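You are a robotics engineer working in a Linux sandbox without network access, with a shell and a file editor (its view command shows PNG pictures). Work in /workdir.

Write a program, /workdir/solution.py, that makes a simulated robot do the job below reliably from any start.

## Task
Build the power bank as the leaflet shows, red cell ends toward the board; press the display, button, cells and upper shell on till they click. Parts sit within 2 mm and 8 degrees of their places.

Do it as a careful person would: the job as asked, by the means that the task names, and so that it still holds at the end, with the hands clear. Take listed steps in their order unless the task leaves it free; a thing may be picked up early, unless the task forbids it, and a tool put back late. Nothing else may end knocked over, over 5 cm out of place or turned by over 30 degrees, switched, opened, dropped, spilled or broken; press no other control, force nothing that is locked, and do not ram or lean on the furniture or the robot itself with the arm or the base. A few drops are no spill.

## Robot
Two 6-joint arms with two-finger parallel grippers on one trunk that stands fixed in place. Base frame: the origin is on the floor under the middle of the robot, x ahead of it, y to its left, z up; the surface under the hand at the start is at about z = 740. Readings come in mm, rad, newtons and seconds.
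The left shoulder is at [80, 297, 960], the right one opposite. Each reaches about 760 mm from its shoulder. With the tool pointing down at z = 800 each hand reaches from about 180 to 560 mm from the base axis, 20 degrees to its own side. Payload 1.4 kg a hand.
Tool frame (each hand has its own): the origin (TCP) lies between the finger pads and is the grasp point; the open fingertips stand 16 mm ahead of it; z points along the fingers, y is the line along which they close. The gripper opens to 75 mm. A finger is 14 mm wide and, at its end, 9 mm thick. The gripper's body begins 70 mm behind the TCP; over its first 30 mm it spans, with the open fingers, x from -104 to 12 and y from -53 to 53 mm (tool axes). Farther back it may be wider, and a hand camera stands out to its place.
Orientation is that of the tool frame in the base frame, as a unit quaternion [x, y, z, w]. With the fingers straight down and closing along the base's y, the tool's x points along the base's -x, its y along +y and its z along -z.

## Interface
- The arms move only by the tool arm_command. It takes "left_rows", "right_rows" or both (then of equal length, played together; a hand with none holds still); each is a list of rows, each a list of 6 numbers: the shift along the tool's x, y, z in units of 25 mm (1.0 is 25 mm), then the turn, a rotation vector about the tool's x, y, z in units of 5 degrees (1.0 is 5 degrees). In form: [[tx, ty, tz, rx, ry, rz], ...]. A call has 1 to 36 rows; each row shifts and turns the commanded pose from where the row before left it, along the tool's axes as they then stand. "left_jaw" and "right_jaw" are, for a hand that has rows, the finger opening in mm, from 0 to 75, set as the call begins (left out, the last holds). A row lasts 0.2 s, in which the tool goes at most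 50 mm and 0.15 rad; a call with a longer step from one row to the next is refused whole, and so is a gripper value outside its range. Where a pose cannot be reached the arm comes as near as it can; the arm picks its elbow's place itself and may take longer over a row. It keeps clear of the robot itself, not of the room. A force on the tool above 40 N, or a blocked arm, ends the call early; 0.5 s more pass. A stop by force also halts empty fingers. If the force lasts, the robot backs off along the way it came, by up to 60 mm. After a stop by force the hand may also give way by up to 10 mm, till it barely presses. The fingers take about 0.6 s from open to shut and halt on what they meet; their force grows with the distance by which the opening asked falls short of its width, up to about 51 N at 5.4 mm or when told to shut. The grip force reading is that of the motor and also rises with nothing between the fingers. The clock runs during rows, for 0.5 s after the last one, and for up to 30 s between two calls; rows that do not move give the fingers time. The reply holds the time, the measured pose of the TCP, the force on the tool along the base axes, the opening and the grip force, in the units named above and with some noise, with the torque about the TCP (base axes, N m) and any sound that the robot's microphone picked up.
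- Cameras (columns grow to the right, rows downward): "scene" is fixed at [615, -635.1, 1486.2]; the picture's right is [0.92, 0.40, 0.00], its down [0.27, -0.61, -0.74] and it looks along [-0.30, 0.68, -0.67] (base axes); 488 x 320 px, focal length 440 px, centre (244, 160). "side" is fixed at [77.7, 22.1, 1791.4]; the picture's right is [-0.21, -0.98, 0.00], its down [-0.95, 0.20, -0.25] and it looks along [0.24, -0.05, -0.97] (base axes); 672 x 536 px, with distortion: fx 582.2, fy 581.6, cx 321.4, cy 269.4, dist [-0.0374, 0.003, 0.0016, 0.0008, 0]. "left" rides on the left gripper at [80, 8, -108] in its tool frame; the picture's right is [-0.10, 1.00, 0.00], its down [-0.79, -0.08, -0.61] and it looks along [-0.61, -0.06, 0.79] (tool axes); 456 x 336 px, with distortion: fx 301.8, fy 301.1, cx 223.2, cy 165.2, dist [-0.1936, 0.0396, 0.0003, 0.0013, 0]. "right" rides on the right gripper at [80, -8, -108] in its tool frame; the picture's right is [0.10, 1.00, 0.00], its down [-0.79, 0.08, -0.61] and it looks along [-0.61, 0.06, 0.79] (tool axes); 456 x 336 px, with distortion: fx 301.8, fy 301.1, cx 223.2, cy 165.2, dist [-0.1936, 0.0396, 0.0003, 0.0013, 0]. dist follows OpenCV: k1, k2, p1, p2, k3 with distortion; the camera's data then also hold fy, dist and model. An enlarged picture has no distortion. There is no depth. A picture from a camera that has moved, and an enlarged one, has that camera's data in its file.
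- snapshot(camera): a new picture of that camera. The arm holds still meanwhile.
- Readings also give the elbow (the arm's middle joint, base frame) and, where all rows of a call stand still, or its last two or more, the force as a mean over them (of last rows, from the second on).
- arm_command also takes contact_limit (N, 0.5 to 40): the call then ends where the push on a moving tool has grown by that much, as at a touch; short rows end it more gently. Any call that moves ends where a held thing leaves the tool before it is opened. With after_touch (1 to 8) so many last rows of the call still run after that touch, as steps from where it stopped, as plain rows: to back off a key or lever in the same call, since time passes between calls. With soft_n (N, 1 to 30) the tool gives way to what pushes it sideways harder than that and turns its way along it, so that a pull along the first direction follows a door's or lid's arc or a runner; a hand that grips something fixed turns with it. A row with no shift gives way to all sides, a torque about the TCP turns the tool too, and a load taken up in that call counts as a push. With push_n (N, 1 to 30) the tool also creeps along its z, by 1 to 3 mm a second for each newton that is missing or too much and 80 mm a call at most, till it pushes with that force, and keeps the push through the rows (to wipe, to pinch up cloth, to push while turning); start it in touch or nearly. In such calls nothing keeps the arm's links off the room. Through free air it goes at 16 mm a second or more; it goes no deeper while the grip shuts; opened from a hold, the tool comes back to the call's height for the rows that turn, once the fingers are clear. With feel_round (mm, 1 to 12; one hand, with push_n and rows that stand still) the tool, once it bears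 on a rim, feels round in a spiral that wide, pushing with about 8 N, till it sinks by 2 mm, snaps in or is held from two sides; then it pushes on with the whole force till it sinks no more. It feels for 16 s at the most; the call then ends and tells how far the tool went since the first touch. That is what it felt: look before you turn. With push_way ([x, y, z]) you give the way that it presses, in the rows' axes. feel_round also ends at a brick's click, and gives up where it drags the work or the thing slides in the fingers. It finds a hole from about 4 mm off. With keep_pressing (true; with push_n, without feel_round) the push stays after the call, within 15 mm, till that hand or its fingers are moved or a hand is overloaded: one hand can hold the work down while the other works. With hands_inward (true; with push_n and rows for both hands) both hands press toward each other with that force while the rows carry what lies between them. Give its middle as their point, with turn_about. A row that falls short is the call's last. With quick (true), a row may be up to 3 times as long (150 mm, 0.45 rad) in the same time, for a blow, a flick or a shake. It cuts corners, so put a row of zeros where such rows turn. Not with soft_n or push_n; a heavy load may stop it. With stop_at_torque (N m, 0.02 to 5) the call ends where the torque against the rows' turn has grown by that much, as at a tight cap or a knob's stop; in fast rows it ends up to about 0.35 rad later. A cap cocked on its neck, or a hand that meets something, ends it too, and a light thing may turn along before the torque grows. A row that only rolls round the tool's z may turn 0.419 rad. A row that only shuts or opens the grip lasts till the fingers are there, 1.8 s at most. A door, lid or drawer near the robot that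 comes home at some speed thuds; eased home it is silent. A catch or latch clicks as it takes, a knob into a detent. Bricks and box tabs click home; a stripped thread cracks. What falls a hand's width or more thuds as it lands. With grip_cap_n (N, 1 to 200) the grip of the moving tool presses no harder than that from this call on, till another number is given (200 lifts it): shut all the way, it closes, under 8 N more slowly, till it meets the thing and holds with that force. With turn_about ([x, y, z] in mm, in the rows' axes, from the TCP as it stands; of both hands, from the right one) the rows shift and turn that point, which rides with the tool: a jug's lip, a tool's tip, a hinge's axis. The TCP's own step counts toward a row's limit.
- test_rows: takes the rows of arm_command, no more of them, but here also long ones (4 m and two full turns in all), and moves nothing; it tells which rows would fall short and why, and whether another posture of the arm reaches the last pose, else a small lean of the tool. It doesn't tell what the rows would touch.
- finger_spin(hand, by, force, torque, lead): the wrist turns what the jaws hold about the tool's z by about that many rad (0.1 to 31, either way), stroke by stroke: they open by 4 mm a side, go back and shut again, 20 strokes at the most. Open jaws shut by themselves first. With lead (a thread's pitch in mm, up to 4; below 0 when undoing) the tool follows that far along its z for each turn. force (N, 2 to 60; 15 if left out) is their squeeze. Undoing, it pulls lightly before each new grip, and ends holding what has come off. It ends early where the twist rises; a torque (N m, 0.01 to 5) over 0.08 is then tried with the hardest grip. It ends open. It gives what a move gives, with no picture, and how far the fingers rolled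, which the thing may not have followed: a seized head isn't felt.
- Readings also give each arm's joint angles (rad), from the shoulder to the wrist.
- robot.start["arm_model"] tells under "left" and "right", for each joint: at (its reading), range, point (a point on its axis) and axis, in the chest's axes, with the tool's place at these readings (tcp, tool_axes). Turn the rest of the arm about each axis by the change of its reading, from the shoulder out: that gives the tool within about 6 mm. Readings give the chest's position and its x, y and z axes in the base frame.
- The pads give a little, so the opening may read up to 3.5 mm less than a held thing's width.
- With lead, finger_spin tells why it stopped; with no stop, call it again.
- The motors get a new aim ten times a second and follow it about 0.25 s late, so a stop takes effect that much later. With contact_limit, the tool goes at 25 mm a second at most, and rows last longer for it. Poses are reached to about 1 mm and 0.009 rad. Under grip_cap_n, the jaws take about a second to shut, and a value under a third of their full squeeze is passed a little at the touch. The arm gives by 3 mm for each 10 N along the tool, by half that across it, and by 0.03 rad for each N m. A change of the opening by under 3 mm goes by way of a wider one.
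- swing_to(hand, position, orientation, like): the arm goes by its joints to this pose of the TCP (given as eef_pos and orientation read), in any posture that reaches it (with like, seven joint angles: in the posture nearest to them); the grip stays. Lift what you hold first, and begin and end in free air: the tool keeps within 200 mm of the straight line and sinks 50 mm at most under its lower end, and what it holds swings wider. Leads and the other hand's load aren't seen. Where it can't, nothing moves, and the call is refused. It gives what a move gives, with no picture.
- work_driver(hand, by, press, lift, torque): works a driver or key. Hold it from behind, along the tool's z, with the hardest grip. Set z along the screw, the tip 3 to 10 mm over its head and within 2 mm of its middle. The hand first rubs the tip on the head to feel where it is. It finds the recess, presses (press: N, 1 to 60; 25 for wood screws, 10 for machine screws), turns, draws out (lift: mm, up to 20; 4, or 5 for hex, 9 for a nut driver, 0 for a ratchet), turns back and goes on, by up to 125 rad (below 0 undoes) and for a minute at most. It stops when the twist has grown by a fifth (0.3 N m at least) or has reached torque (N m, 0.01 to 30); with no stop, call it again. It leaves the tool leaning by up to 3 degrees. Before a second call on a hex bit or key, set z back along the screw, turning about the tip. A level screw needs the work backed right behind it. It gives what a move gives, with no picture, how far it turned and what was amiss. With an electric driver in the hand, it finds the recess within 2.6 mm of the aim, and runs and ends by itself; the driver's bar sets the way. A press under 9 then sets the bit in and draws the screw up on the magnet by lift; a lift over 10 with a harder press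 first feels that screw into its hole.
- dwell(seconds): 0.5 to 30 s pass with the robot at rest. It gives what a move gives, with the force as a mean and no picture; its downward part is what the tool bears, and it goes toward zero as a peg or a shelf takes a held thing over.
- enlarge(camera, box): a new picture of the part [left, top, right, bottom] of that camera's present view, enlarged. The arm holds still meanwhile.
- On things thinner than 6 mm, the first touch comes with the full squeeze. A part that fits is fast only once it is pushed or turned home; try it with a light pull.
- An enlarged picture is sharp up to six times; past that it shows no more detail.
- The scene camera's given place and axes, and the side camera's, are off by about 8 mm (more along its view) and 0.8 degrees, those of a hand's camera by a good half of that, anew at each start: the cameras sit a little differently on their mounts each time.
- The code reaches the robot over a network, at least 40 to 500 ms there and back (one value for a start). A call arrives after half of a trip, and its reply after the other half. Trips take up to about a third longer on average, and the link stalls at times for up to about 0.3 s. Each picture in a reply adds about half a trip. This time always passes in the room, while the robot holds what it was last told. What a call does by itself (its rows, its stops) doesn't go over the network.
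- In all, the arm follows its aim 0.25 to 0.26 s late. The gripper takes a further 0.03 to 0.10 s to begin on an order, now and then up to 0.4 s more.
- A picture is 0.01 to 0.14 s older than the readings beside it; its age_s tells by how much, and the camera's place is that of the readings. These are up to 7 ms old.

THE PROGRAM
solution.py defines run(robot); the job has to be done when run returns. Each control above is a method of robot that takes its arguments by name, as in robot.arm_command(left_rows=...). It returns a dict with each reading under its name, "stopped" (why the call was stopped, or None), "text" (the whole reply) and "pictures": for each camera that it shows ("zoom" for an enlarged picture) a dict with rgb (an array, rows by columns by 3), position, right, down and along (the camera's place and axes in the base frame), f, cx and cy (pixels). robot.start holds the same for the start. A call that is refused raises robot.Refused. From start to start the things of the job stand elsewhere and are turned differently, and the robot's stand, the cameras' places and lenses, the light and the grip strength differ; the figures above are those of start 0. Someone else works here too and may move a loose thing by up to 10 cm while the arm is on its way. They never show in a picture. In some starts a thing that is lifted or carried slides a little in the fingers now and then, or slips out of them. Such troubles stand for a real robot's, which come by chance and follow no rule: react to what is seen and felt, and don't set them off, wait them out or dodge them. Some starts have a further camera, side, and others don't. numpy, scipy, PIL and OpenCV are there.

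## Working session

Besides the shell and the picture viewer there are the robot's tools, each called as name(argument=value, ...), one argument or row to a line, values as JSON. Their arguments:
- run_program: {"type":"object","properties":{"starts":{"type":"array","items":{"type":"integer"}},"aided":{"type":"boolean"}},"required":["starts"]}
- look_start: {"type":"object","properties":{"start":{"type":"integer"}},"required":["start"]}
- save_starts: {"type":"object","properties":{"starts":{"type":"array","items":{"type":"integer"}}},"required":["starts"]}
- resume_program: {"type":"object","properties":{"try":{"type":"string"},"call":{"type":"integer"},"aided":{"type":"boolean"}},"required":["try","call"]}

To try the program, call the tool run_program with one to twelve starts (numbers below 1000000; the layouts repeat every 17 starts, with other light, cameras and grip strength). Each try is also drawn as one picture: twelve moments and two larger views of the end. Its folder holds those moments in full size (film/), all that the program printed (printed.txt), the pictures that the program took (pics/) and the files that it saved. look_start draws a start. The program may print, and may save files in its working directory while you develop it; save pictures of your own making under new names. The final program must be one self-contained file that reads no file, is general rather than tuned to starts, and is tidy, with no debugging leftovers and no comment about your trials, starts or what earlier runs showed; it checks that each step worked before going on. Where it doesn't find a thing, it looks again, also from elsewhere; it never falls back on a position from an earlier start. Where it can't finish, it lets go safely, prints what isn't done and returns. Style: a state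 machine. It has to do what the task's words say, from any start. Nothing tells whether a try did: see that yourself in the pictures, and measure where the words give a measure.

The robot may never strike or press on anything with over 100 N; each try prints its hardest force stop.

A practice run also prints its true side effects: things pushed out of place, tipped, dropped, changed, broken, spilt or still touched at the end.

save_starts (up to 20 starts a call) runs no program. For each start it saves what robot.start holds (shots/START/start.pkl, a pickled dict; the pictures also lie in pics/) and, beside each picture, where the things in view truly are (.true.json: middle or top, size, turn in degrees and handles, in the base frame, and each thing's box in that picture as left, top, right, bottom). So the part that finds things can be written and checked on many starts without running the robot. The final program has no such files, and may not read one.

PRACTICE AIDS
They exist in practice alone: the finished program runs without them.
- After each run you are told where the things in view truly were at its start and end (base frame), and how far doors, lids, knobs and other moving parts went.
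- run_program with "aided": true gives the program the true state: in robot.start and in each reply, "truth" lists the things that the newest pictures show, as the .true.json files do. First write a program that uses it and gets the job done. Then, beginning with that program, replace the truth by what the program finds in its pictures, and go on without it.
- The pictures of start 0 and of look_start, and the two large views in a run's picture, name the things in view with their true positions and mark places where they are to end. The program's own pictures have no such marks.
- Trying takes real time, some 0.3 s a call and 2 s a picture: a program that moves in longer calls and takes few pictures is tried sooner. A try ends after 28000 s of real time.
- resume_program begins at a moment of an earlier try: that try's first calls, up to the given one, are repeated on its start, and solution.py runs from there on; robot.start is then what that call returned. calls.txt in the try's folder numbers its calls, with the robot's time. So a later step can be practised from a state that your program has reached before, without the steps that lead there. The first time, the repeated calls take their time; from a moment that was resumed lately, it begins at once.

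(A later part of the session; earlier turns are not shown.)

```bash
cd /workdir && cat src/10_geom.py src/20_shapes.py src/25_palette.py src/30_vision.py
```

```text
import itertools
import math
from dataclasses import dataclass, field

import cv2
import numpy as np
from scipy.optimize import least_squares
from scipy.spatial import ConvexHull
from scipy.spatial.transform import Rotation

# ---------------------------------------------------------------------------
# Poses: 4 x 4 matrices, in mm and rad
# ---------------------------------------------------------------------------

X, Y, Z = np.eye(3)
DEG = math.pi / 180


def rot(vector):
    return cv2.Rodrigues(np.asarray(vector, float))[0]


def rotvec(matrix):
    return Rotation.from_matrix(matrix[:3, :3]).as_rotvec()


def pose(position=(0, 0, 0), rotation=np.eye(3)):
    T = np.eye(4)
    T[:3, :3] = rotation
    T[:3, 3] = position
    return T


def shift(x=0.0, y=0.0, z=0.0):
    return pose((x, y, z))


def turn(axis, angle):
    return pose(rotation=rot(np.asarray(axis, float) * angle))


def inv(T):
    return pose(-T[:3, :3].T @ T[:3, 3], T[:3, :3].T)


def apply(T, points):
    return np.asarray(points, float) @ T[:3, :3].T + T[:3, 3]


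def twist(T):
    """A pose as six numbers: its shift and its rotation vector."""
    return np.r_[T[:3, 3], rotvec(T)]


def untwist(six):
    return pose(six[:3], rot(six[3:]))


def unit(vector):
    return np.asarray(vector, float) / np.linalg.norm(vector)


def wrap(angle):
    return (angle + math.pi) % (2 * math.pi) - math.pi


def heading(vector):
    return math.atan2(vector[1], vector[0])


def angle_between(a, b):
    return math.acos(np.clip(unit(a) @ unit(b), -1, 1))


def rotation_onto(a, b):
    """The least rotation that takes direction a to direction b."""
    axis = np.cross(a, b)
    size = np.linalg.norm(axis)
    return rot(axis / size * angle_between(a, b)) if size > 1e-9 else np.eye(3)


def distance(A, B):
    return float(np.linalg.norm(A[:3, 3] - B[:3, 3]))


# ---------------------------------------------------------------------------
# Shapes: unions of convex solids, each of one colour
# ---------------------------------------------------------------------------

COLOURS = ("bench", "mat", "white", "black", "grey", "metal", "yellow", "red", "purple", "blue", "green", "finger",
           "background", "unknown")
(BENCH, MAT, WHITE, BLACK, GREY, METAL, YELLOW, RED, PURPLE, BLUE, GREEN, FINGER,
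 BACKGROUND, UNKNOWN) = range(len(COLOURS))


def box(colour, x, y, z):
    return colour, np.array(list(itertools.product(x, y, z)), float)


def rounded(colour, x, y, z, radius, top=0.0, bottom=0.0):
    """A box with rounded upright edges and a chamfer at its top and its bottom."""
    points = []
    for height, inset in {0: (z[0], bottom), 1: (z[0] + bottom, 0), 2: (z[1] - top, 0), 3: (z[1], top)}.values():
        for quarter, (cx, cy) in enumerate([(x[1] - radius, y[1] - radius), (x[0] + radius, y[1] - radius),
                                            (x[0] + radius, y[0] + radius), (x[1] - radius, y[0] + radius)]):
            for a in np.linspace(0, math.pi / 2, 4 if radius > 2 else 2) + quarter * math.pi / 2:
                r = max(radius - inset, 0.01)
                points.append((cx + r * math.cos(a), cy + r * math.sin(a), height))
    return colour, np.array(points)


def lathe(colour, profile, centre=(0, 0), axis=2, sides=28):
    """A round body about an axis; the profile lists (place along the axis, radius)."""
    a = (np.arange(sides) + 0.5) * 2 * math.pi / sides
    rings = [np.c_[centre[0] + r * np.cos(a), centre[1] + r * np.sin(a), np.full(sides, h)] for h, r in profile]
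    return colour, np.roll(np.vstack(rings), axis - 2, axis=1)


def roofed(colour, x, y, z, ridge_x, ridge_y, rise):
    """A box whose top narrows to a smaller rectangle over its last `rise` mm."""
    return colour, np.vstack([box(colour, x, y, (z[0], z[1] - rise))[1], box(colour, ridge_x, ridge_y, z[1:])[1]])


def both(half):
    return -half, half


class Shape:
    """Casts rays at a union of convex solids and lists their outlines."""

    def __init__(self, solids):
        self.colour = np.array([colour for colour, _ in solids])
        self.points = np.vstack([points for _, points in solids])
        planes, edges, self.spans, first = [], [], [], 0
        for number, (_, points) in enumerate(solids):
            hull = ConvexHull(points)
            _, keep, face = np.unique(hull.equations.round(4), axis=0, return_index=True, return_inverse=True)
            face = face.ravel() + sum(map(len, planes))
            for i, others in enumerate(hull.neighbors):
                for j in others[(others > i) & (face[others] != face[i])]:
                    a, b = np.intersect1d(hull.simplices[i], hull.simplices[j]) + first
                    edges.append((a, b, face[i], face[j], number))
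            self.spans.append((face.min(), face.max() + 1))
            planes.append(hull.equations[keep])
            first += len(points)
        self.planes = np.vstack(planes)
        self.edges = np.array(edges)
        self.boxes = np.array([[points.min(0), points.max(0)] for _, points in solids])
        self.low, self.high = self.points.min(0), self.points.max(0)
        self.middle = (self.low + self.high) / 2
        self.corners = box(0, *zip(self.low, self.high))[1]

    def cast(self, eye, rays):
        """For each ray from the eye: how far along it the first hit lies, and on which solid."""
        depth, solid = np.full(len(rays), np.inf), np.full(len(rays), -1)
        rays = np.ascontiguousarray(rays.T)
        inverse = 1 / np.where(np.abs(rays) < 1e-12, 1e-12, rays)
        room = -(self.planes[:, :3] @ eye + self.planes[:, 3])
        for number, ((a, b), bounds) in enumerate(zip(self.spans, self.boxes - eye)):
            ends = bounds[:, :, None] * inverse
            near = np.flatnonzero(ends.min(0).max(0) <= ends.max(0).min(0))
            if not len(near):
                continue
            slope = self.planes[a:b, :3] @ rays[:, near]
            t = room[a:b, None] / np.where(slope == 0, 1e-12, slope)
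            enter = np.where(slope < 0, t, 0).max(0)
            hit = (enter <= np.where(slope >= 0, t, np.inf).min(0)) & (enter < depth[near]) & (enter > 0)
            depth[near[hit]], solid[near[hit]] = enter[hit], number
        return depth, solid

    def outline(self, eye):
        """The edges at which a solid turns away from the eye."""
        facing = self.planes[:, :3] @ eye + self.planes[:, 3] > 0
        return self.edges[facing[self.edges[:, 2]] != facing[self.edges[:, 3]]]


PALETTE = {
    BENCH: [(-0.3, 0, 0, 0.5, 0.04, 0.05)],
    MAT: [(-0.1, -0.8, 0.4, 0.5, 0.2, 0.1)],
    WHITE: [(-0.1, 0.19, 0.1, 0.5, 0.05, 0.06)],
    BLACK: [(-1.5, 0.15, 0.15, 0.35, 0.08, 0.08)],
    GREY: [(-0.7, 0.17, 0.2, 0.35, 0.06, 0.06)],
    METAL: [(-0.1, 0.2, 0.1, 0.4, 0.06, 0.06), (-0.3, 0.05, 0.02, 0.3, 0.06, 0.06), (-0.3, -0.3, 0.25, 0.3, 0.2, 0.1)],
    YELLOW: [(0, 0.4, -1.1, 0.5, 0.12, 0.35)],
    RED: [(-0.2, 1.2, 0.1, 0.5, 0.3, 0.15)],
    PURPLE: [(-0.4, 0.5, 0.8, 0.5, 0.2, 0.2)],
    BLUE: [(0, -0.3, 0.8, 0.5, 0.15, 0.2)],
    GREEN: [(-0.7, -0.5, -0.4, 0.4, 0.2, 0.15)],
    FINGER: [(-1.3, 0.15, 0.1, 0.35, 0.1, 0.1), (-1.1, -0.1, 0.15, 0.3, 0.1, 0.08)],
}


# ---------------------------------------------------------------------------
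# Pictures: colours, edges and the fitting of shapes
# ---------------------------------------------------------------------------

TONE_LOW, TONE_HIGH, TONE_STEPS = np.array([-3.0, -1.8, -2.4]), np.array([0.7, 1.8, 1.8]), np.array([25, 121, 141])


def tones(rgb):
    """Brightness and two colour ratios, all as logarithms."""
    logs = np.log(rgb + np.float32(10))
    return np.stack([np.log(rgb.max(-1) + np.float32(10)),
                     logs[..., 0] - logs[..., 1], logs[..., 2] - logs[..., 1]], -1)


def colour_table():
    """For each step of tone, how well it suits each colour, from 0 to 1."""
    grid = np.stack(np.meshgrid(*map(np.linspace, TONE_LOW, TONE_HIGH, TONE_STEPS), indexing="ij"), -1).reshape(-1, 3)
    table = np.zeros((len(COLOURS), len(grid)), np.float32)
    for colour, blobs in PALETTE.items():
        for *middle, along_l, along_a, along_b in blobs:
            far = (((grid - middle) / (along_l, along_a, along_b)) ** 2).sum(1)
            table[colour] = np.maximum(table[colour], (1 + far / 8) ** -4)
    table[BACKGROUND] = np.maximum(table[BENCH], table[MAT])
    return table


SUITS = colour_table()


def bench_tone(rgb):
    """The tone of the lit bench in a picture, or None where too little of it shows."""
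    tone = tones(rgb[::2, ::2].astype(np.float32)).reshape(-1, 3)
    tone = tone[(np.abs(tone[:, 1] + 0.19) < 0.13) & (np.abs(tone[:, 2] + 0.16) < 0.12) & (tone[:, 0] > 4.3)]
    if len(tone) < 1500:
        return None
    lit = tone[tone[:, 0] >= np.median(tone[:, 0])]
    return np.median(lit, 0)


class Picture:
    """An undistorted picture. `eye` is the camera's pose in the frame in which shapes are placed."""

    def __init__(self, data, balance, eye=np.eye(4)):
        self.f, self.centre = data["f"], np.array([data["cx"], data["cy"]])
        self.rgb = cv2.GaussianBlur(np.asarray(data["rgb"], np.float32), (0, 0), 0.6)
        self.size = np.array(self.rgb.shape[1::-1])
        self.eye = eye
        self.tone = tones(self.rgb) - np.float32(balance)
        steps = np.rint((self.tone - TONE_LOW) / (TONE_HIGH - TONE_LOW) * (TONE_STEPS - 1)).astype(np.int32)
        self.index = np.ravel_multi_index(tuple(np.moveaxis(steps, -1, 0)), TONE_STEPS, mode="clip").astype(np.int32)

    def project(self, points):
        local = apply(inv(self.eye), points)
        return self.centre + self.f * local[..., :2] / np.maximum(local[..., 2:], 1.0)

    def rays(self, pixels):
        pixels = np.atleast_2d(pixels)
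        return np.c_[(pixels - self.centre) / self.f, np.ones(len(pixels))] @ self.eye[:3, :3].T

    def onto_plane(self, pixels, height):
        rays = self.rays(pixels)
        return self.eye[:3, 3] + rays * ((height - self.eye[2, 3]) / rays[:, 2:])

    def holds(self, pixels, margin=0):
        return ((pixels >= margin) & (pixels <= self.size - 1 - margin)).all(-1)

    def suits(self, colour, pixels=None):
        if pixels is None:
            return SUITS[colour][self.index]
        u, v = np.moveaxis(np.clip(np.rint(pixels), 0, self.size - 1).astype(int), -1, 0)
        return SUITS[colour, self.index[v, u]]

    def render(self, scene, pixels):
        """Depth, colour, shape and solid seen at these pixels, for a scene of (shape, pose) pairs."""
        rays = self.rays(pixels)
        depth, colour = np.full(len(rays), np.inf), np.full(len(rays), BACKGROUND)
        owner, solid = np.full(len(rays), -1), np.full(len(rays), -1)
        for number, (shape, T) in enumerate(scene):
            far, which = shape.cast(apply(inv(T), self.eye[:3, 3]), rays @ T[:3, :3])
            nearer = far < depth
            depth[nearer], colour[nearer] = far[nearer], shape.colour[which[nearer]]
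            owner[nearer], solid[nearer] = number, which[nearer]
        return depth, colour, owner, solid


@dataclass
class Outline:
    """Points on a shape's visible colour edges in one picture."""
    points: np.ndarray      # in the shape's frame
    pixels: np.ndarray
    normals: np.ndarray     # in the picture, from the inner colour to the outer
    inner: np.ndarray
    outer: np.ndarray
    edges: np.ndarray
    places: np.ndarray


def find_outline(picture, shape, T, others=(), spacing=5.0, most=500):
    edges = shape.outline(apply(inv(T), picture.eye[:3, 3]))
    ends = shape.points[edges[:, :2]]
    ahead = apply(inv(picture.eye) @ T, ends)[..., 2].min(1) > 20
    edges, ends = edges[ahead], ends[ahead]
    tips = picture.project(apply(T, ends))
    along = tips[:, 1] - tips[:, 0]
    lengths = np.linalg.norm(along, axis=1) + 1e-9
    total = np.r_[0, np.cumsum(lengths)]
    marks = np.arange(spacing / 2, total[-1], spacing)
    which = np.searchsorted(total, marks) - 1
    places = (marks - total[which]) / lengths[which]
    points = ends[which, 0] + places[:, None] * (ends[which, 1] - ends[which, 0])
    pixels = picture.project(apply(T, points))
    keep = np.flatnonzero(picture.holds(pixels, 3))
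    keep = keep[::max(1, len(keep) // (3 * most))]
    which, places, points, pixels = which[keep], places[keep], points[keep], pixels[keep]
    normals = (along / lengths[:, None])[which][:, ::-1] * (1, -1)
    sides = np.vstack([pixels - 0.6 * normals, pixels + 0.6 * normals])
    depth, colour, owner, solid = (a.reshape(2, -1) for a in picture.render([(shape, T), *others], sides))
    own_depth = apply(inv(picture.eye) @ T, points)[:, 2]
    own = (owner == 0) & (solid == edges[which, 4])
    flip = own[1].astype(int)
    rows = np.arange(len(points))
    inner, outer = colour[flip, rows], colour[1 - flip, rows]
    keep = ((own[0] != own[1]) & (inner != outer) & (inner != UNKNOWN) & (outer != UNKNOWN)
            & (depth[1 - flip, rows] > own_depth - 1.5 * own_depth / picture.f - 1.0))
    normals = normals * (1 - 2 * flip)[:, None]
    return Outline(*(a[keep] for a in (points, pixels, normals, inner, outer, edges[which, :2], places)))


def find_edges(picture, outline, reach):
    """Seeks each outline point's edge along its normal: the offsets in pixels and how clear they are, 0 to 1."""
    side = 4
    steps = np.arange(-reach - side, reach + side + 1)
    line = (outline.pixels[:, None] + steps[:, None] * outline.normals[:, None]).astype(np.float32)
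    across = (outline.normals[:, None, ::-1] * (1, -1)).astype(np.float32)
    rgb = sum(cv2.remap(picture.rgb, line + k * across, None, cv2.INTER_LINEAR, borderMode=cv2.BORDER_REPLICATE)
              for k in (-1.5, 0, 1.5)) / 3
    inner, outer = picture.suits(outline.inner[:, None], line), picture.suits(outline.outer[:, None], line)
    n = len(steps)

    def mean(values, offsets):
        return sum(values[:, side + k:n - side + k] for k in offsets) / len(offsets)

    share = 1 / (inner + outer + 0.01)
    before, after = mean(inner * share, (-4, -3, -2)), mean(outer * share, (2, 3, 4))
    slope = np.linalg.norm(rgb[:, 2:] - rgb[:, :-2], axis=2)[:, side - 2:n - side]
    left, middle, right = slope[:, :-2], slope[:, 1:-1], slope[:, 2:]
    contrast = middle / (middle + 4 + 0.05 * mean(rgb.max(2), (0,)))
    clarity = before * after * contrast * (middle >= left) * (middle >= right)
    best = (clarity * (1 - 0.35 * (steps[side:-side] / reach) ** 2)).argmax(1)
    rows = np.arange(len(best))
    left, middle, right = left[rows, best], middle[rows, best], right[rows, best]
    return best - reach + 0.5 * (right - left) / np.maximum(2 * middle - left - right, 1e-3), clarity[rows, best]


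def edge_slopes(picture, T, outline):
    """How each outline point moves along its normal, in pixels, with a twist of the shape."""
    to_camera = inv(picture.eye) @ T
    local = apply(to_camera, outline.points)
    lean = -(outline.normals * local[:, :2]).sum(1) / local[:, 2]
    push = (np.c_[outline.normals, lean] * (picture.f / local[:, 2:])) @ to_camera[:3, :3]
    return np.c_[push, np.cross(outline.points, push)], picture.f / local[:, 2]


@dataclass
class Fit:
    T: np.ndarray
    support: float          # the share of the expected outline that was found
    count: int              # outline points found
    spread: np.ndarray      # covariance of the pose, as a twist in the shape's frame


def fit_shape(pictures, shape, T, sigma, others=(), reaches=(8, 4, 2), prior=None):
    """Moves a shape till its outline lies on the pictures' edges.

    `sigma` tells how far it may stray from `prior` (by default from T) along and about its own axes.
    """
    prior = T if prior is None else prior
    stiffness = np.diag(np.asarray(sigma, float) ** -2)
    result = Fit(T, 0.0, 0, np.linalg.inv(stiffness))
    for reach in reaches:
        found = []
        for picture in pictures:
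            outline = find_outline(picture, shape, T, others)
            if len(outline.points):
                found.append((*find_edges(picture, outline, reach), *edge_slopes(picture, T, outline)))
        if not found:
            return Fit(T, 0.0, 0, result.spread)
        offsets, clarity, slopes, scale = map(np.concatenate, zip(*found))
        noise = np.hypot(0.45, 0.06 * scale)
        weight = np.clip(clarity / 0.4, 0, 1) ** 2 / (3 * noise) ** 2
        stray, step = twist(inv(prior) @ T), np.zeros(6)
        for width in np.geomspace(max(reach, 2), max(reach / 3, 1), 5):
            left = offsets - slopes @ step
            robust = weight / (1 + (left / (width * noise / 0.6)) ** 2) ** 2
            information = slopes.T @ (slopes * robust[:, None]) + stiffness
            step = np.linalg.solve(information, slopes.T @ (robust * offsets) - stiffness @ stray)
        T = T @ untwist(step)
        good = (np.abs(offsets - slopes @ step) < 2.2 * noise) & (clarity > 0.15)
        result = Fit(T, float(good.mean()), int(good.sum()), np.linalg.inv(information))
    return result


def slide_shape(picture, shape, T, others=(), reach=40):
    """The shift in the picture at which a shape's outline best parts its colours: (score, moved pose)."""
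    outline = find_outline(picture, shape, T, others, most=80)
    if len(outline.points) < 8:
        return -1.0, T
    keep = slice(None, None, max(1, len(outline.points) // 120))
    pixels, normals, inner, outer = (a[keep] for a in (outline.pixels, outline.normals, outline.inner, outline.outer))
    best, score = np.zeros(2), -1.0
    for stride in (max(reach / 10, 1.5), 1.0):
        steps = np.arange(-reach, reach + 0.1, stride)
        shifts = best + np.stack(np.meshgrid(steps, steps), -1).reshape(-1, 2)
        scores = 0
        for way, wanted, unwanted in ((-1, inner, outer), (1, outer, inner)):
            probes = pixels + way * (1.5 + stride * 0.7) * normals + shifts[:, None]
            yes, no = picture.suits(wanted, probes), picture.suits(unwanted, probes)
            scores = scores + (picture.holds(probes) * (yes - no) / (yes + no + 0.02)).mean(1) / 2
        best, score, reach = shifts[scores.argmax()], float(scores.max()), math.ceil(stride)
    middle = apply(T, outline.points.mean(0))
    before, after = picture.rays(picture.project(middle) + np.array([(0, 0), best]))
    eye = picture.eye[:3, 3]
    return score, shift(*eye) @ pose(rotation=rotation_onto(before, after)) @ shift(*-eye) @ T
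```

```bash
cd /workdir && cat dev/lib.py dev/params.py dev/P.json dev/base0.py dev/e4.py dev/e5.py dev/map.py mont.py
```

```text
import pickle,sys,time,glob,os,json
from PIL import Image
sys.path.insert(0,'/workdir')
from mont import mont
for _f in sorted(glob.glob('/workdir/src/*.py')):
    exec(compile(open(_f).read(),_f,'exec'))
exec(open('/workdir/dev/params.py').read())
np.set_printoptions(precision=2,suppress=True,linewidth=170)
def campose(p):
    U,_,V=np.linalg.svd(np.c_[p['right'],p['down'],p['along']]);return pose(p['position'],U@V)
def truth_pose(t):
    n=NAMES[t['name']];T=pose(t['centre'],rot(Z*t['yaw']*DEG))
    return T if n=='cell' else T@shift(z=-t['size'][2]/2)
def draw(pic,items,scale=1,others=(),text=''):
    im=cv2.resize(np.clip(pic.rgb,0,255).astype('u1'),None,fx=scale,fy=scale,interpolation=cv2.INTER_CUBIC)
    for k,(shape,T) in enumerate(items):
        o=find_outline(pic,shape,T,[x for j,x in enumerate(items) if j!=k]+list(others))
        if not len(o.points): continue
        off,cl=find_edges(pic,o,3)
        for p,a,c in zip(o.pixels,off,cl):
            cv2.circle(im,tuple(int(round(v*16)) for v in (p+.5)*scale-.5),14,(0,255,0) if abs(a)<1.3 and c>.15 else (255,0,255),-1,cv2.LINE_AA,4)
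    cv2.putText(im,text,(4,14),0,0.5,(255,255,0),1)
    return im
def mount(sg):
    p=np.array([80,8*sg,-108.]);al=unit(np.array([0,0,-4.])-p);r=unit(np.cross(Z,-al)*1.0);r=r*np.sign(r[1]);return pose(p,np.c_[r,np.cross(al,r),al])
if os.path.exists('/workdir/dev/P.json'):
    for _k,_v in json.load(open('/workdir/dev/P.json')).items(): P[_k].update({a:b for a,b in _v.items() if a in P[_k]})
def saveP(): json.dump({k:{a:round(float(b),3) for a,b in v.items()} for k,v in P.items()},open('/workdir/dev/P.json','w'))
def loadpic(f):
    d=json.load(open(f.replace('.png','.json')));d['rgb']=np.array(Image.open(f).convert('RGB'));return d
def bundle(make,p,sig,views,poses,psig,reaches=(6,4,3,3,2,2),verbose=True):
    """views: (picture, pose index, extra args, others). p is updated in place; sig: name->prior sigma."""
    names=list(sig);p0=dict(p);n=len(names);poses=list(poses);prior=list(poses)
    for reach in reaches:
        cache={};rows=[];
        for pic,k,ex,others in views:
            if ex not in cache:
                sh=Shape(make(p,*ex));D=[]
                for a in names:
                    q=dict(p);q[a]+=1e-3;D.append((np.vstack([x for _,x in make(q,*ex)])-sh.points)/1e-3)
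                cache[ex]=sh,np.array(D)
            sh,D=cache[ex];o=find_outline(pic,sh,poses[k],others,spacing=3)
            if not len(o.points):continue
            off,cl=find_edges(pic,o,reach);sl,sc=edge_slopes(pic,poses[k],o)
            dp=D[:,o.edges[:,0]]*(1-o.places)[:,None]+D[:,o.edges[:,1]]*o.places[:,None]
            J=np.zeros((len(off),n+6*len(poses)));J[:,:n]=np.einsum('aij,ij->ia',dp,sl[:,:3]);J[:,n+6*k:n+6*k+6]=sl
            rows.append((J,off,cl,sc))
        J,off,cl,sc=map(np.concatenate,zip(*rows));noise=np.hypot(.45,.04*sc);w=np.clip(cl/.4,0,1)**2/(3*noise)**2
        K=np.r_[[sig[a] for a in names],np.tile(psig,len(poses))]**-2.;stray=np.r_[[p[a]-p0[a] for a in names],np.concatenate([twist(inv(a)@b) for a,b in zip(prior,poses)])]
        st=np.zeros(len(K))
        for width in np.geomspace(max(reach,2),max(reach/3,1),5):
            r=w/(1+((off-J@st)/(width*noise/.6))**2)**2;H=J.T@(J*r[:,None])+np.diag(K);st=np.linalg.solve(H,J.T@(r*off)-K*stray)
        for a,d in zip(names,st):p[a]+=d
        poses=[T@untwist(st[n+6*k:n+6*k+6]) for k,T in enumerate(poses)]
        res=off-J@st;g=(abs(res)<2.2*noise)&(cl>.15)
    sd=np.sqrt(np.diag(np.linalg.inv(H)))
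    if verbose: print('support %.2f rms %.2f'%(g.mean(),res[g].std()),' '.join('%s=%.2f(%.2f)'%(a,p[a],s) for a,s in zip(names,sd)))
    return poses
# parametrised models, for measuring
def m_lower(p):
    S=[rounded(WHITE,both(p['L']),both(p['W']),(0,p['rim']),p['cr'],top=p['rt'],bottom=p['rb'])]
    fl=p['floor']
    # the tray: floor slab plus walls, so that the inside is open
    S=[rounded(WHITE,both(p['L']),both(p['W']),(0,fl),p['cr'],bottom=p['rb'])]
    full=rounded(WHITE,both(p['L']),both(p['W']),(fl-0.5,p['rim']),p['cr'],top=p['rt'])[1]
    wi,li=p['wi'],p['li']
    for s in(-1,1):
        a=full[full[:,1]*s>0].copy();a[:,1]=s*np.maximum(a[:,1]*s,wi);S.append((WHITE,a))
        a=full[full[:,0]*s>0].copy();a[:,0]=s*np.maximum(a[:,0]*s,li);S.append((WHITE,a))
        S.append(roofed(WHITE,both(p['lo']),(s*wi,s*p['wo']),(fl,p['lip']),both(p['lo']),(s*p['wr0'],s*p['wr1']),p['rise']))
        for e in(-1,1):
            S.append(roofed(WHITE,(s*li,s*p['lo']),(e*p['notch'],e*p['wo']),(fl,p['lip']),(s*p['lr0'],s*p['lr1']),(e*p['notch'],e*p['wo']),p['rise']))
    S.append(rounded(UNKNOWN,both(p['L']+.05),both(p['W']+.05),(-.05,fl-.1),p['cr'],bottom=p['rb']))
    skin=rounded(UNKNOWN,both(p['L']+.05),both(p['W']+.05),(fl-.5,p['rim']-1),p['cr'])[1]
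    for s in(-1,1):
        a=skin[skin[:,1]*s>0].copy();a[:,1]=s*np.maximum(a[:,1]*s,wi+1);S.append((UNKNOWN,a))
        a=skin[skin[:,0]*s>0].copy();a[:,0]=s*np.maximum(a[:,0]*s,li+1);S.append((UNKNOWN,a))
    for c in(p['ra'],p['rb_']):
        S.append(roofed(WHITE,(c-p['rw'],c+p['rw']),both(wi),(fl,p['rib']),(c-.2,c+.2),both(wi),2))
    for x in((p['ra'],p['slot']-p['sw']),(p['slot']+p['sw'],p['rb_'])):
        S.append(roofed(WHITE,x,both(p['cw']),(fl,p['mid']),x,both(.15),1.5))
    for s in(-1,1):
        y=s*p['my']
        for x in(p['m0'],p['m0']+p['pitch']): S.append(box(BLACK,(x-p['mw'],x+p['mw']),(y-p['ml'],y+p['ml']),(fl,fl+.05)))
        for x in(p['p0'],p['p0']+p['pitch']):
            S.append(box(RED,(x-p['pw'],x+p['pw']),(y-p['pl'],y+p['pl']),(fl,fl+.05)))
            S.append(box(RED,(x-p['pl'],x+p['pl']),(y-p['pw'],y+p['pw']),(fl,fl+.05)))
    return S
def m_torch(p):
    return [rounded(YELLOW,both(p['a']),both(p['b']),(0,p['h']),p['r'],top=p['t'],bottom=p['t']),
            box(WHITE,(-p['a']-.05,p['wx']),both(p['wy']),(p['wz'],p['h']+.05))]
def m_bar(p):
    return [rounded(BLACK,both(p['a']),both(p['b']),(0,p['h']),p['r'],top=p['t'],bottom=p['t'])]+[box(METAL,both(p['pa']),(s*p['y0'],s*p['y1']),(p['z0'],p['z1'])) for s in(-1,1)]
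def m_display(p):
    return [rounded(BLACK,both(p['a']),both(p['b']),(0,p['h']),p['r'],top=p['t'],bottom=p['t2']),box(BLUE,both(p['sa']),both(p['sb']),(p['h']-1,p['h']+p['up']))]
def m_button(p):
    return [lathe(RED,[(0,p['r']-p['cb']),(p['cb'],p['r']),(p['h']-p['c'],p['r']),(p['h'],p['r']-p['c'])])]
def m_cell(p):
    r,c=p['r'],p['c']
    return [lathe(PURPLE,[(-p['l'],r-c),(-p['l']+c,r),(p['band'],r)],axis=0),lathe(RED,[(p['band'],r),(p['l1']-c,r),(p['l1'],r-c)],axis=0),
            lathe(METAL,[(-p['l']-.1,p['m0']),(-p['l']+1,p['m0'])],axis=0,sides=16),lathe(METAL,[(p['l1']-1,p['m1']),(p['l1']+.1,p['m1'])],axis=0,sides=16)]
def m_board(p):
    t=p['t']
    S=[box(GREEN,both(p['a']),both(p['b']),(0,t)),box(METAL,(p['u0'],p['u1']),both(p['uy']),(t,p['uz'])),
       roofed(BLACK,(p['hx']-p['ha'],p['hx']+p['ha']),(p['hy']-p['hb'],p['hy']+p['hb']),(t,p['hz']),(p['hx']-p['ha']+p['hc'],p['hx']+p['ha']-p['hc']),(p['hy']-p['hb']+p['hc'],p['hy']+p['hb']-p['hc']),p['hr']),
       box(METAL,(p['sx']-p['sa'],p['sx']+p['sa']),(p['sy']-p['sa'],p['sy']+p['sa']),(t,p['sz'])),
       lathe(BLACK,[(p['sz'],p['sr']),(p['st']-p['sc'],p['sr']),(p['st'],p['sr2'])],(p['sx'],p['sy']),sides=10),
       box(UNKNOWN,(p['u1']-1,p['u1']+.05),both(p['uy']-.5),(t+.5,p['uz']-.5))]
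    for s in(-1,1): S.append(box(UNKNOWN,(p['ox']-p['oa'],p['ox']+p['oa']),(s*p['oy']-p['oa'],s*p['oy']+p['oa']),(t-1,t+.05)))
    return S
def m_upper(p):
    h=p['h']
    return [rounded(GREY,both(p['L']),both(p['W']),(0,h),p['cr'],top=p['t'],bottom=p['b']),
            lathe(BLACK,[(h-1,p['r']),(h+.05,p['r'])],(p['ox'],p['oy']),sides=20),
            box(BLACK,(p['wx']-p['wa'],p['wx']+p['wa']),(p['wy']-p['wb'],p['wy']+p['wb']),(h-1,h+.05))]
P={'lower':dict(L=94,W=24.5,rim=8,cr=4,rt=.3,rb=.8,floor=2,wi=20.9,li=90.4,wo=22.7,lo=92.3,lip=12.5,wr0=21.5,wr1=22.1,lr0=91,lr1=91.7,rise=1.5,notch=7.7,ra=-79.4,rb_=61,rw=1.2,rib=15,slot=-9.4,sw=3,cw=1,mid=12,my=11.1,m0=-69.2,p0=-23.2,pitch=71.8,mw=1.5,ml=5.5,pw=1.65,pl=6),
'torch':dict(a=4.5,b=14,h=17,r=.7,t=.5,wx=0,wy=6.7,wz=3.5),
'bar':dict(a=2.4,b=20.5,h=16,r=.4,t=.3,pa=2.55,y0=4.5,y1=17.5,z0=2,z1=16.1),
'display':dict(a=5.5,b=11,h=14,r=.7,t=.4,t2=.4,sa=4.3,sb=9.8,up=.1),
'button':dict(r=4.5,h=15,c=.9,cb=.5),
'cell':dict(r=9.1,c=.6,l=32.5,l1=32.3,band=20.5,m0=7,m1=6.5),
'board':dict(a=13.5,b=20,t=1.6,u0=0,u1=13.5,uy=7,uz=8,hx=-7.5,hy=-7.5,ha=2.2,hb=8,hz=5.5,hc=.6,hr=1,sx=-7.5,sy=13,sa=3.3,sz=4,sr=1.8,sr2=1,st=8,sc=1.2,ox=8,oy=15,oa=2.3),
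'upper':dict(L=94,W=24.5,h=16,cr=4,t=.6,b=.3,r=5.8,ox=69.3,oy=13,wx=69.3,wy=-7.5,wa=4.6,wb=10)}
MK=dict(lower=m_lower,torch=m_torch,bar=m_bar,display=m_display,button=m_button,cell=m_cell,board=m_board,upper=m_upper)
NAMES={'white lower shell':'lower','black contact bar':'bar','yellow torch module':'torch','green charger board':'board','blue charge display':'display','red button cap':'button','purple cell':'cell','grey upper shell':'upper'}
def m_fingers(p,w):
    S=[]
    def fx(z): return p['f0']+(p['f1']-p['f0'])*(16-z)/78
    def bx(z): return p['b0']+(p['b1']-p['b0'])*(16-z)/66
    for s in(-1,1):
        def sec(z,y0,y1,inset=0,grow=0): return [(x,s*(w/2+y),z) for x,y in[(fx(z)+grow,y0),(fx(z)-inset+grow,y1),(bx(z)-grow,y0),(bx(z)+2-grow,y1)]]
        S.append((FINGER,np.array(sec(p['zp'],0,p['tp'])+sec(p['zq'],0,p['tp']+1)+sec(p['zk'],p['rq'],p['tp']+2))))
        S.append((FINGER,np.array(sec(16,p['n0'],p['n1'],.3)+sec(p['zn'],p['tp']-.1,p['t0'],.6)+sec(p['zk'],p['tp']+1,p['tk'],.6))))
        S.append((UNKNOWN,np.array(sec(p['zk']+1.5,0,p['tk']+.5,0,.5)+sec(-66,0,31,0,2))))
    return S
P['fingers']=dict(f0=6.5,f1=9,b0=-5.2,b1=-54,zp=14.8,tp=1.2,n0=1.6,n1=2.6,zn=15,t0=3.16,zk=-11.5,tk=7.7,zq=-2,rq=1)
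{"lower": {"L": 94.0, "W": 24.354, "rim": 7.267, "cr": 3.721, "rt": 0.3, "rb": 0.8, "floor": 2.543, "wi": 20.481, "li": 90.4, "wo": 22.369, "lo": 91.914, "lip": 11.544, "wr0": 21.199, "wr1": 22.016, "lr0": 90.994, "lr1": 91.562, "rise": 1.5, "notch": 7.795, "ra": -79.4, "rb_": 61.0, "rw": 1.2, "rib": 15.08, "slot": -9.4, "sw": 3.0, "cw": 1.0, "mid": 12.0, "my": 11.084, "m0": -69.124, "p0": -23.127, "pitch": 71.782, "mw": 1.446, "ml": 5.456, "pw": 1.647, "pl": 5.942}, "torch": {"a": 4.478, "b": 13.985, "h": 17.076, "r": 0.759, "t": 0.458, "wx": -0.529, "wy": 7.068, "wz": 3.418}, "bar": {"a": 2.456, "b": 20.48, "h": 15.948, "r": 0.443, "t": 0.264, "pa": 2.635, "y0": 5.166, "y1": 17.31, "z0": 2.916, "z1": 16.203}, "display": {"a": 5.486, "b": 10.94, "h": 14.11, "r": 0.762, "t": 0.036, "t2": 0.006, "sa": 4.628, "sb": 9.504, "up": 0.116}, "button": {"r": 4.44, "h": 15.054, "c": 0.54, "cb": 0.062}, "cell": {"r": 9.228, "c": 0.756, "l": 32.495, "l1": 32.259, "band": 21.087, "m0": 6.162, "m1": 7.119}, "board": {"a": 13.574, "b": 19.935, "t": 1.378, "u0": 0.08, "u1": 13.598, "uy": 6.955, "uz": 8.172, "hx": -7.222, "hy": -6.939, "ha": 2.546, "hb": 8.001, "hz": 5.245, "hc": 0.722, "hr": 1.057, "sx": -7.172, "sy": 13.015, "sa": 3.474, "sz": 3.988, "sr": 1.958, "sr2": 1.151, "st": 8.163, "sc": 1.598, "ox": 8.0, "oy": 15.0, "oa": 2.3}, "upper": {"L": 94.0, "W": 24.096, "h": 16.076, "cr": 3.622, "t": -0.078, "b": 0.237, "r": 5.8, "ox": 69.3, "oy": 13.0, "wx": 69.3, "wy": -7.5, "wa": 4.6, "wb": 10.0}, "fingers": {"f0": 6.5, "f1": 10.369, "b0": -3.537, "b1": -60.297, "zp": 15.055, "tp": 1.049, "n0": 1.642, "n1": 2.675, "zn": 15.094, "t0": 3.219, "zk": -11.964, "tk": 7.599, "zq": 0.824, "rq": 0.791}}import pickle,time,math
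import numpy as np, cv2
from scipy.spatial.transform import Rotation as Rot
def pose(p=(0,0,0),R=np.eye(3)):
    T=np.eye(4);T[:3,:3]=R;T[:3,3]=p;return T
def rotv(v): return Rot.from_rotvec(np.asarray(v,float)).as_matrix()
def logr(R): return Rot.from_matrix(R).as_rotvec()
def inv(T): return pose(-T[:3,:3].T@T[:3,3],T[:3,:3].T)
DOWN=np.diag([-1.,1,-1])
def down(p,yaw,tilt=0):
    return pose(p,rotv([0,0,math.radians(yaw)])@DOWN@rotv([0,math.radians(tilt),0]))
WR=np.array([-44.05,0,-166.3]);UP=np.array([0,0,1.])
LO=np.array([-2.5,-1.53,0.25,-1.5,-1.5,-2.03]);HI=np.array([2.5,2.05,3.05,1.5,1.5,2.03])
def ik(T,sg):
    W=T[:3,3]+T[:3,:3]@WR-[60,300*sg,960];az=math.atan2(W[1],W[0])
    e=np.array([math.cos(az),math.sin(az),0]);n=np.array([-e[1],e[0],0]);z=T[:3,2]
    phi=math.atan2(z@e,z[2])%(2*math.pi);beta=-math.asin(np.clip(z@n,-1,1))
    r=W@e-20-74*math.sin(phi);h=W[2]-74*math.cos(phi);d2=r*r+h*h
    c=(d2-264**2-252.2**2)/(2*264*252.2)
    if abs(c)>1:return None
    b=math.acos(c);q2=math.atan2(r,h)-math.atan2(252.2*math.sin(b),264+252.2*c);q3=b+0.2402
    xr=math.cos(phi)*e-math.sin(phi)*UP
    return np.array([az,q2,q3,phi-q2-q3,beta,math.atan2(np.cross(xr,T[:3,0])@z,xr@T[:3,0])])
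def fk(q,sg):
    az,q2,q3,q4,beta,roll=q;phi=q2+q3+q4;a=q2+q3-0.2402
    r=20+264*math.sin(q2)+252.2*math.sin(a)+74*math.sin(phi);h=264*math.cos(q2)+252.2*math.cos(a)+74*math.cos(phi)
    R=rotv([0,0,az])@rotv([0,phi,0])@rotv([beta,0,0])@rotv([0,0,roll])
    return pose(np.array([60+r*math.cos(az),300*sg+r*math.sin(az),960+h])-R@WR,R)
def ok(T,sg):
    q=ik(T,sg);return q is not None and (q>LO).all() and (q<HI).all() and q[2]>0.5
LOG=[]
def plain(r): return {k:v for k,v in r.items() if k!='pictures'}
class Arm:
    def __init__(s,robot,side):
        s.robot=robot;s.side=side;s.sg=1 if side=='left' else -1;s.r=robot.start;s.cmd=s.read()
    def read(s): return pose(s.r[s.side+'_eef_pos'],Rot.from_quat(s.r[s.side+'_orientation']).as_matrix())
    def q(s):
        a=s.r[s.side+'_joint angles'];return np.array([-s.sg*a[0],a[1],a[3],a[4],-s.sg*(a[5]-math.pi/2),-s.sg*a[6]])
    def rows(s,poses):
        rows=[];c=s.cmd
        for T in poses:
            D=inv(c)@T;rows.append([float(x) for x in np.r_[D[:3,3]/25,np.degrees(logr(D[:3,:3]))/5]]);c=T
        return rows
    def play(s,poses,jaw=None,**kw):
        for k in range(0,len(poses),36):
            a={s.side+'_rows':s.rows(poses[k:k+36])};a.update(kw)
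            if jaw is not None:a[s.side+'_jaw']=jaw
            s.r=s.robot.arm_command(**a);s.cmd=poses[k:k+36][-1]
            LOG.append(('move',s.side,s.cmd.copy(),plain(s.r)))
            if s.r['stopped'] or 'out of reach' in s.r['text']: print('STOP',s.r['stopped'],[l for l in s.r['text'].split('\n') if 'reach' in l]);s.cmd=s.read();break
        return s.r
    def line(s,T,step=30,ang=0.12,start=None):
        c=s.cmd if start is None else start
        d=T[:3,3]-c[:3,3];w=logr(c[:3,:3].T@T[:3,:3])
        n=max(1,int(np.ceil(max(np.linalg.norm(d)/step,np.linalg.norm(w)/ang))))
        return [pose(c[:3,3]+d*k/n,c[:3,:3]@rotv(w*k/n)) for k in range(1,n+1)]
    def jline(s,T,start=None,zmin=None):
        a=ik(s.cmd if start is None else start,s.sg);b=ik(T,s.sg)
        for n in range(1,200):
            P=[fk(a+(b-a)*k/n,s.sg) for k in range(n+1)]
            if all(np.linalg.norm(P[k+1][:3,3]-P[k][:3,3])<35 and np.linalg.norm(logr(P[k][:3,:3].T@P[k+1][:3,:3]))<0.14 for k in range(n)):return P[1:]
    def go(s,T,step=30,**kw): return s.play(s.line(T,step),**kw)
    def test(s,poses):
        r=s.robot.test_rows(**{s.side+'_rows':s.rows(poses)});return r['text']
    def zoom(s,box,tag='',cam=None):
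        r=s.robot.enlarge(camera=cam or s.side,box=[int(round(b)) for b in box]);p=r['pictures']['zoom']
        LOG.append(('pic',s.side,tag,dict(p),s.cmd.copy(),plain(s.r),r.get('truth')));return p
def save(): pickle.dump(LOG,open('log.pkl','wb'))
def run(robot):
  try:
    A={s:Arm(robot,s) for s in('left','right')}
    l,r=A['left'],A['right'];rng=np.random.default_rng(1)
    l.play(l.jline(down([280,400,980],0)))
    r.play(r.jline(down([300,-10,830],20)));r.play(r.line(down([300,-10,800],20)),jaw=75)
    r.zoom([0,0,456,336],'full');box=[110,0,340,170]
    up=lambda T,h:pose([0,0,h])@T
    for S in range(2,7):
        for k in range(10):
            T=down(np.array([300,-10,797])+rng.uniform(-2,2,3),20+rng.uniform(-1,1));q=ik(T,-1)
            H=fk(q+rng.uniform(-1,1,6)*[.03,.02,.02,.04,.04,.05],-1)
            r.play(r.line(up(H,10)))
            side=np.array([.025,0,0,0,.04,.05])
            if S==0:
                q0=ik(up(T,25),-1)-side;P=r.line(fk(q0,-1))+[fk(q0,-1)]+[fk(q0+(q-q0)*t,-1) for t in(.25,.5,.75,1)]
            if S==1:
                q1=ik(up(T,25),-1);P=r.line(fk(q1-side,-1))+[fk(q1-side,-1),fk(q1-side/2,-1),fk(q1,-1),fk(q1,-1)]+[up(T,h) for h in(20,15,10,5,0)]
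            if S==2:
                amp=np.array([.016,.016,-.022,.03,.03,.035]);P=r.line(T)+[fk(q+amp*(1-i/24)*(-1)**i,-1) for i in range(24)]+[T]
            if S==3:
                amp=np.array([.02,.02,-.025,.03,.035,.04]);P=r.line(T)+[fk(q+amp*(1-i/32)*np.sin(i*math.pi/2+np.array([0,0,1,2,1,2])*math.pi/2),-1) for i in range(32)]+[T]
            if S==4:
                amp=np.array([.02,0,0,0,.035,.04]);P=r.line(up(T,25))+[fk(ik(up(T,25*(1-i/24)),-1)+amp*(1-i/24)*(-1)**(i//2),-1) for i in range(24)]+[T]
            if S==5:
                q0=ik(up(T,25),-1)-side;P=r.line(fk(q0,-1))+[fk(q0,-1)]+[fk(q0+(q-q0)*t,-1) for t in np.linspace(0,1,17)[1:]]
            if S==6:
                q1=ik(up(T,15),-1);P=r.line(fk(q1-side,-1))+[fk(q1-side,-1)]+[fk(q1-side*t,-1) for t in(.7,.4,.2,0)]+[up(T,h) for h in np.arange(13.5,-.1,-1.5)]
            r.play(P+[T]);r.zoom(box,'%d/a'%S)
            r.play([up(T,-h) for h in(3,6,9,12,12)]);r.zoom(box,'%d/b'%S)
  finally: save()
def swing(a,T):
    a.r=a.robot.swing_to(hand=a.side,position=[float(x) for x in T[:3,3]],orientation=[float(x) for x in Rot.from_matrix(T[:3,:3]).as_quat()]);a.cmd=T
    LOG.append(('move',a.side,a.cmd.copy(),plain(a.r)))
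def run(robot):
  try:
    A={s:Arm(robot,s) for s in('left','right')}
    LOG.append(('start',None,robot.start['truth']))
    for a in A.values(): swing(a,down([240,270*a.sg,1010],0))
    for a in A.values():
        for k,(x,y,z,t) in enumerate([(265,170,1000,2),(460,170,1000,-16)]):
            a.play(a.jline(down([x,y*a.sg,z],0,t)))
            a.zoom([0,0,456,336],'full')
            for u in(0,114,228): a.zoom([u,0,u+228,168],'tile')
            if k==0: a.zoom([115,100,335,262],'fing')
        a.play(a.jline(down([240,270*a.sg,1010],0)))
  finally: save()
exec(open('dev/lib.py').read())
def truths(n):
    out={}
    for f in glob.glob('shots/%d/pics/*.true.json'%n):
        d=json.load(open(f))
        for t in (d['things'] if isinstance(d,dict) else d):
            if 'centre' in t: out[(t['name'],tuple(t['centre']))]=t
    return list(out.values())
if __name__=='__main__':
  acc=[];FF={};marks=[]
  xs,ys=np.meshgrid(np.arange(-800,800,1.5),np.arange(500,-650,-1.5))
  for n in range(17):
    tr=truths(n);ld=([t['centre'][:2] for t in tr if 'lead' in t['name']]+[[113,-269]])[0];F=pose([*ld,740],rot(Z*(-45 if ld[0]<150 else 0)*DEG))@shift(-320,410,0)@shift(450,0,0)@turn(Z,-90*DEG)
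    st=pickle.load(open('shots/%d/start.pkl'%n,'rb'));d=st['pictures']['side']
    Pw=apply(inv(campose(d))@F,np.c_[xs.ravel(),ys.ravel(),0*xs.ravel()]);x,y=Pw[:,0]/Pw[:,2],Pw[:,1]/Pw[:,2];k=1-.0374*(x*x+y*y)
    im=cv2.remap(np.asarray(d['rgb']),(d['cx']+d['f']*x*k).reshape(xs.shape).astype('f4'),(d['cy']+d['f']*y*k).reshape(xs.shape).astype('f4'),1).astype('f4')
    im[im.sum(2)==0]=np.nan;acc.append(im)
    FF.update({id(t):inv(F) for t in tr})
    marks+=[(t['name'],apply(inv(F),t['centre']),t) for t in tr]+[('base',apply(inv(F),[0,0,0]),apply(inv(F),[80,0,0]))]
    print(n,'base',apply(inv(F),[0,0,0])[:2].round(),[round(t['foot_top_z'][0]) for t in tr if 'shell' in t['name']],[t.get('tilt') for t in tr if 'shell' in t['name']])
  M=np.nan_to_num(np.nanmedian(np.array(acc),0)).astype('u1').copy()
  C={'lower':(255,255,255),'upper':(90,90,90),'cell':(160,0,200),'torch':(255,220,0),'bar':(0,0,0),'board':(0,120,0),'display':(0,0,255),'button':(255,0,0)}
  uv=lambda p:(int((p[0]+800)/1.5),int((500-p[1])/1.5))
  for name,p,t in marks:
    if name=='base':cv2.arrowedLine(M,uv(p),uv(t),(255,128,0),2)
    elif name in NAMES:cv2.circle(M,uv(p),5,C[NAMES[name]],-1)
    elif name=='leaflet':cv2.polylines(M,[np.array([uv(apply(FF[id(t)]@pose(t['centre'],rot(Z*t['yaw']*DEG)),[a*210,b*96,0])) for a,b in[(1,1),(1,-1),(-1,-1),(-1,1)]])],True,(255,0,255))
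    elif 'banana' in name:cv2.circle(M,uv(p),5,(255,0,0),1)
  Image.fromarray(M).save('tmp/a.png')
import sys
from PIL import Image
def mont(files,out,cols=2,scale=1.0):
    ims=[Image.open(f).convert('RGB') if isinstance(f,str) else Image.fromarray(f) for f in files]
    if scale!=1: ims=[i.resize((int(i.width*scale),int(i.height*scale)),Image.LANCZOS) for i in ims]
    w=max(i.width for i in ims);h=max(i.height for i in ims)
    rows=(len(ims)+cols-1)//cols
    M=Image.new('RGB',(w*cols,h*rows))
    for k,i in enumerate(ims): M.paste(i,((k%cols)*w,(k//cols)*h))
    M.save(out)
if __name__=='__main__':
    mont(sys.argv[4:],sys.argv[1],int(sys.argv[2]),float(sys.argv[3]))
```

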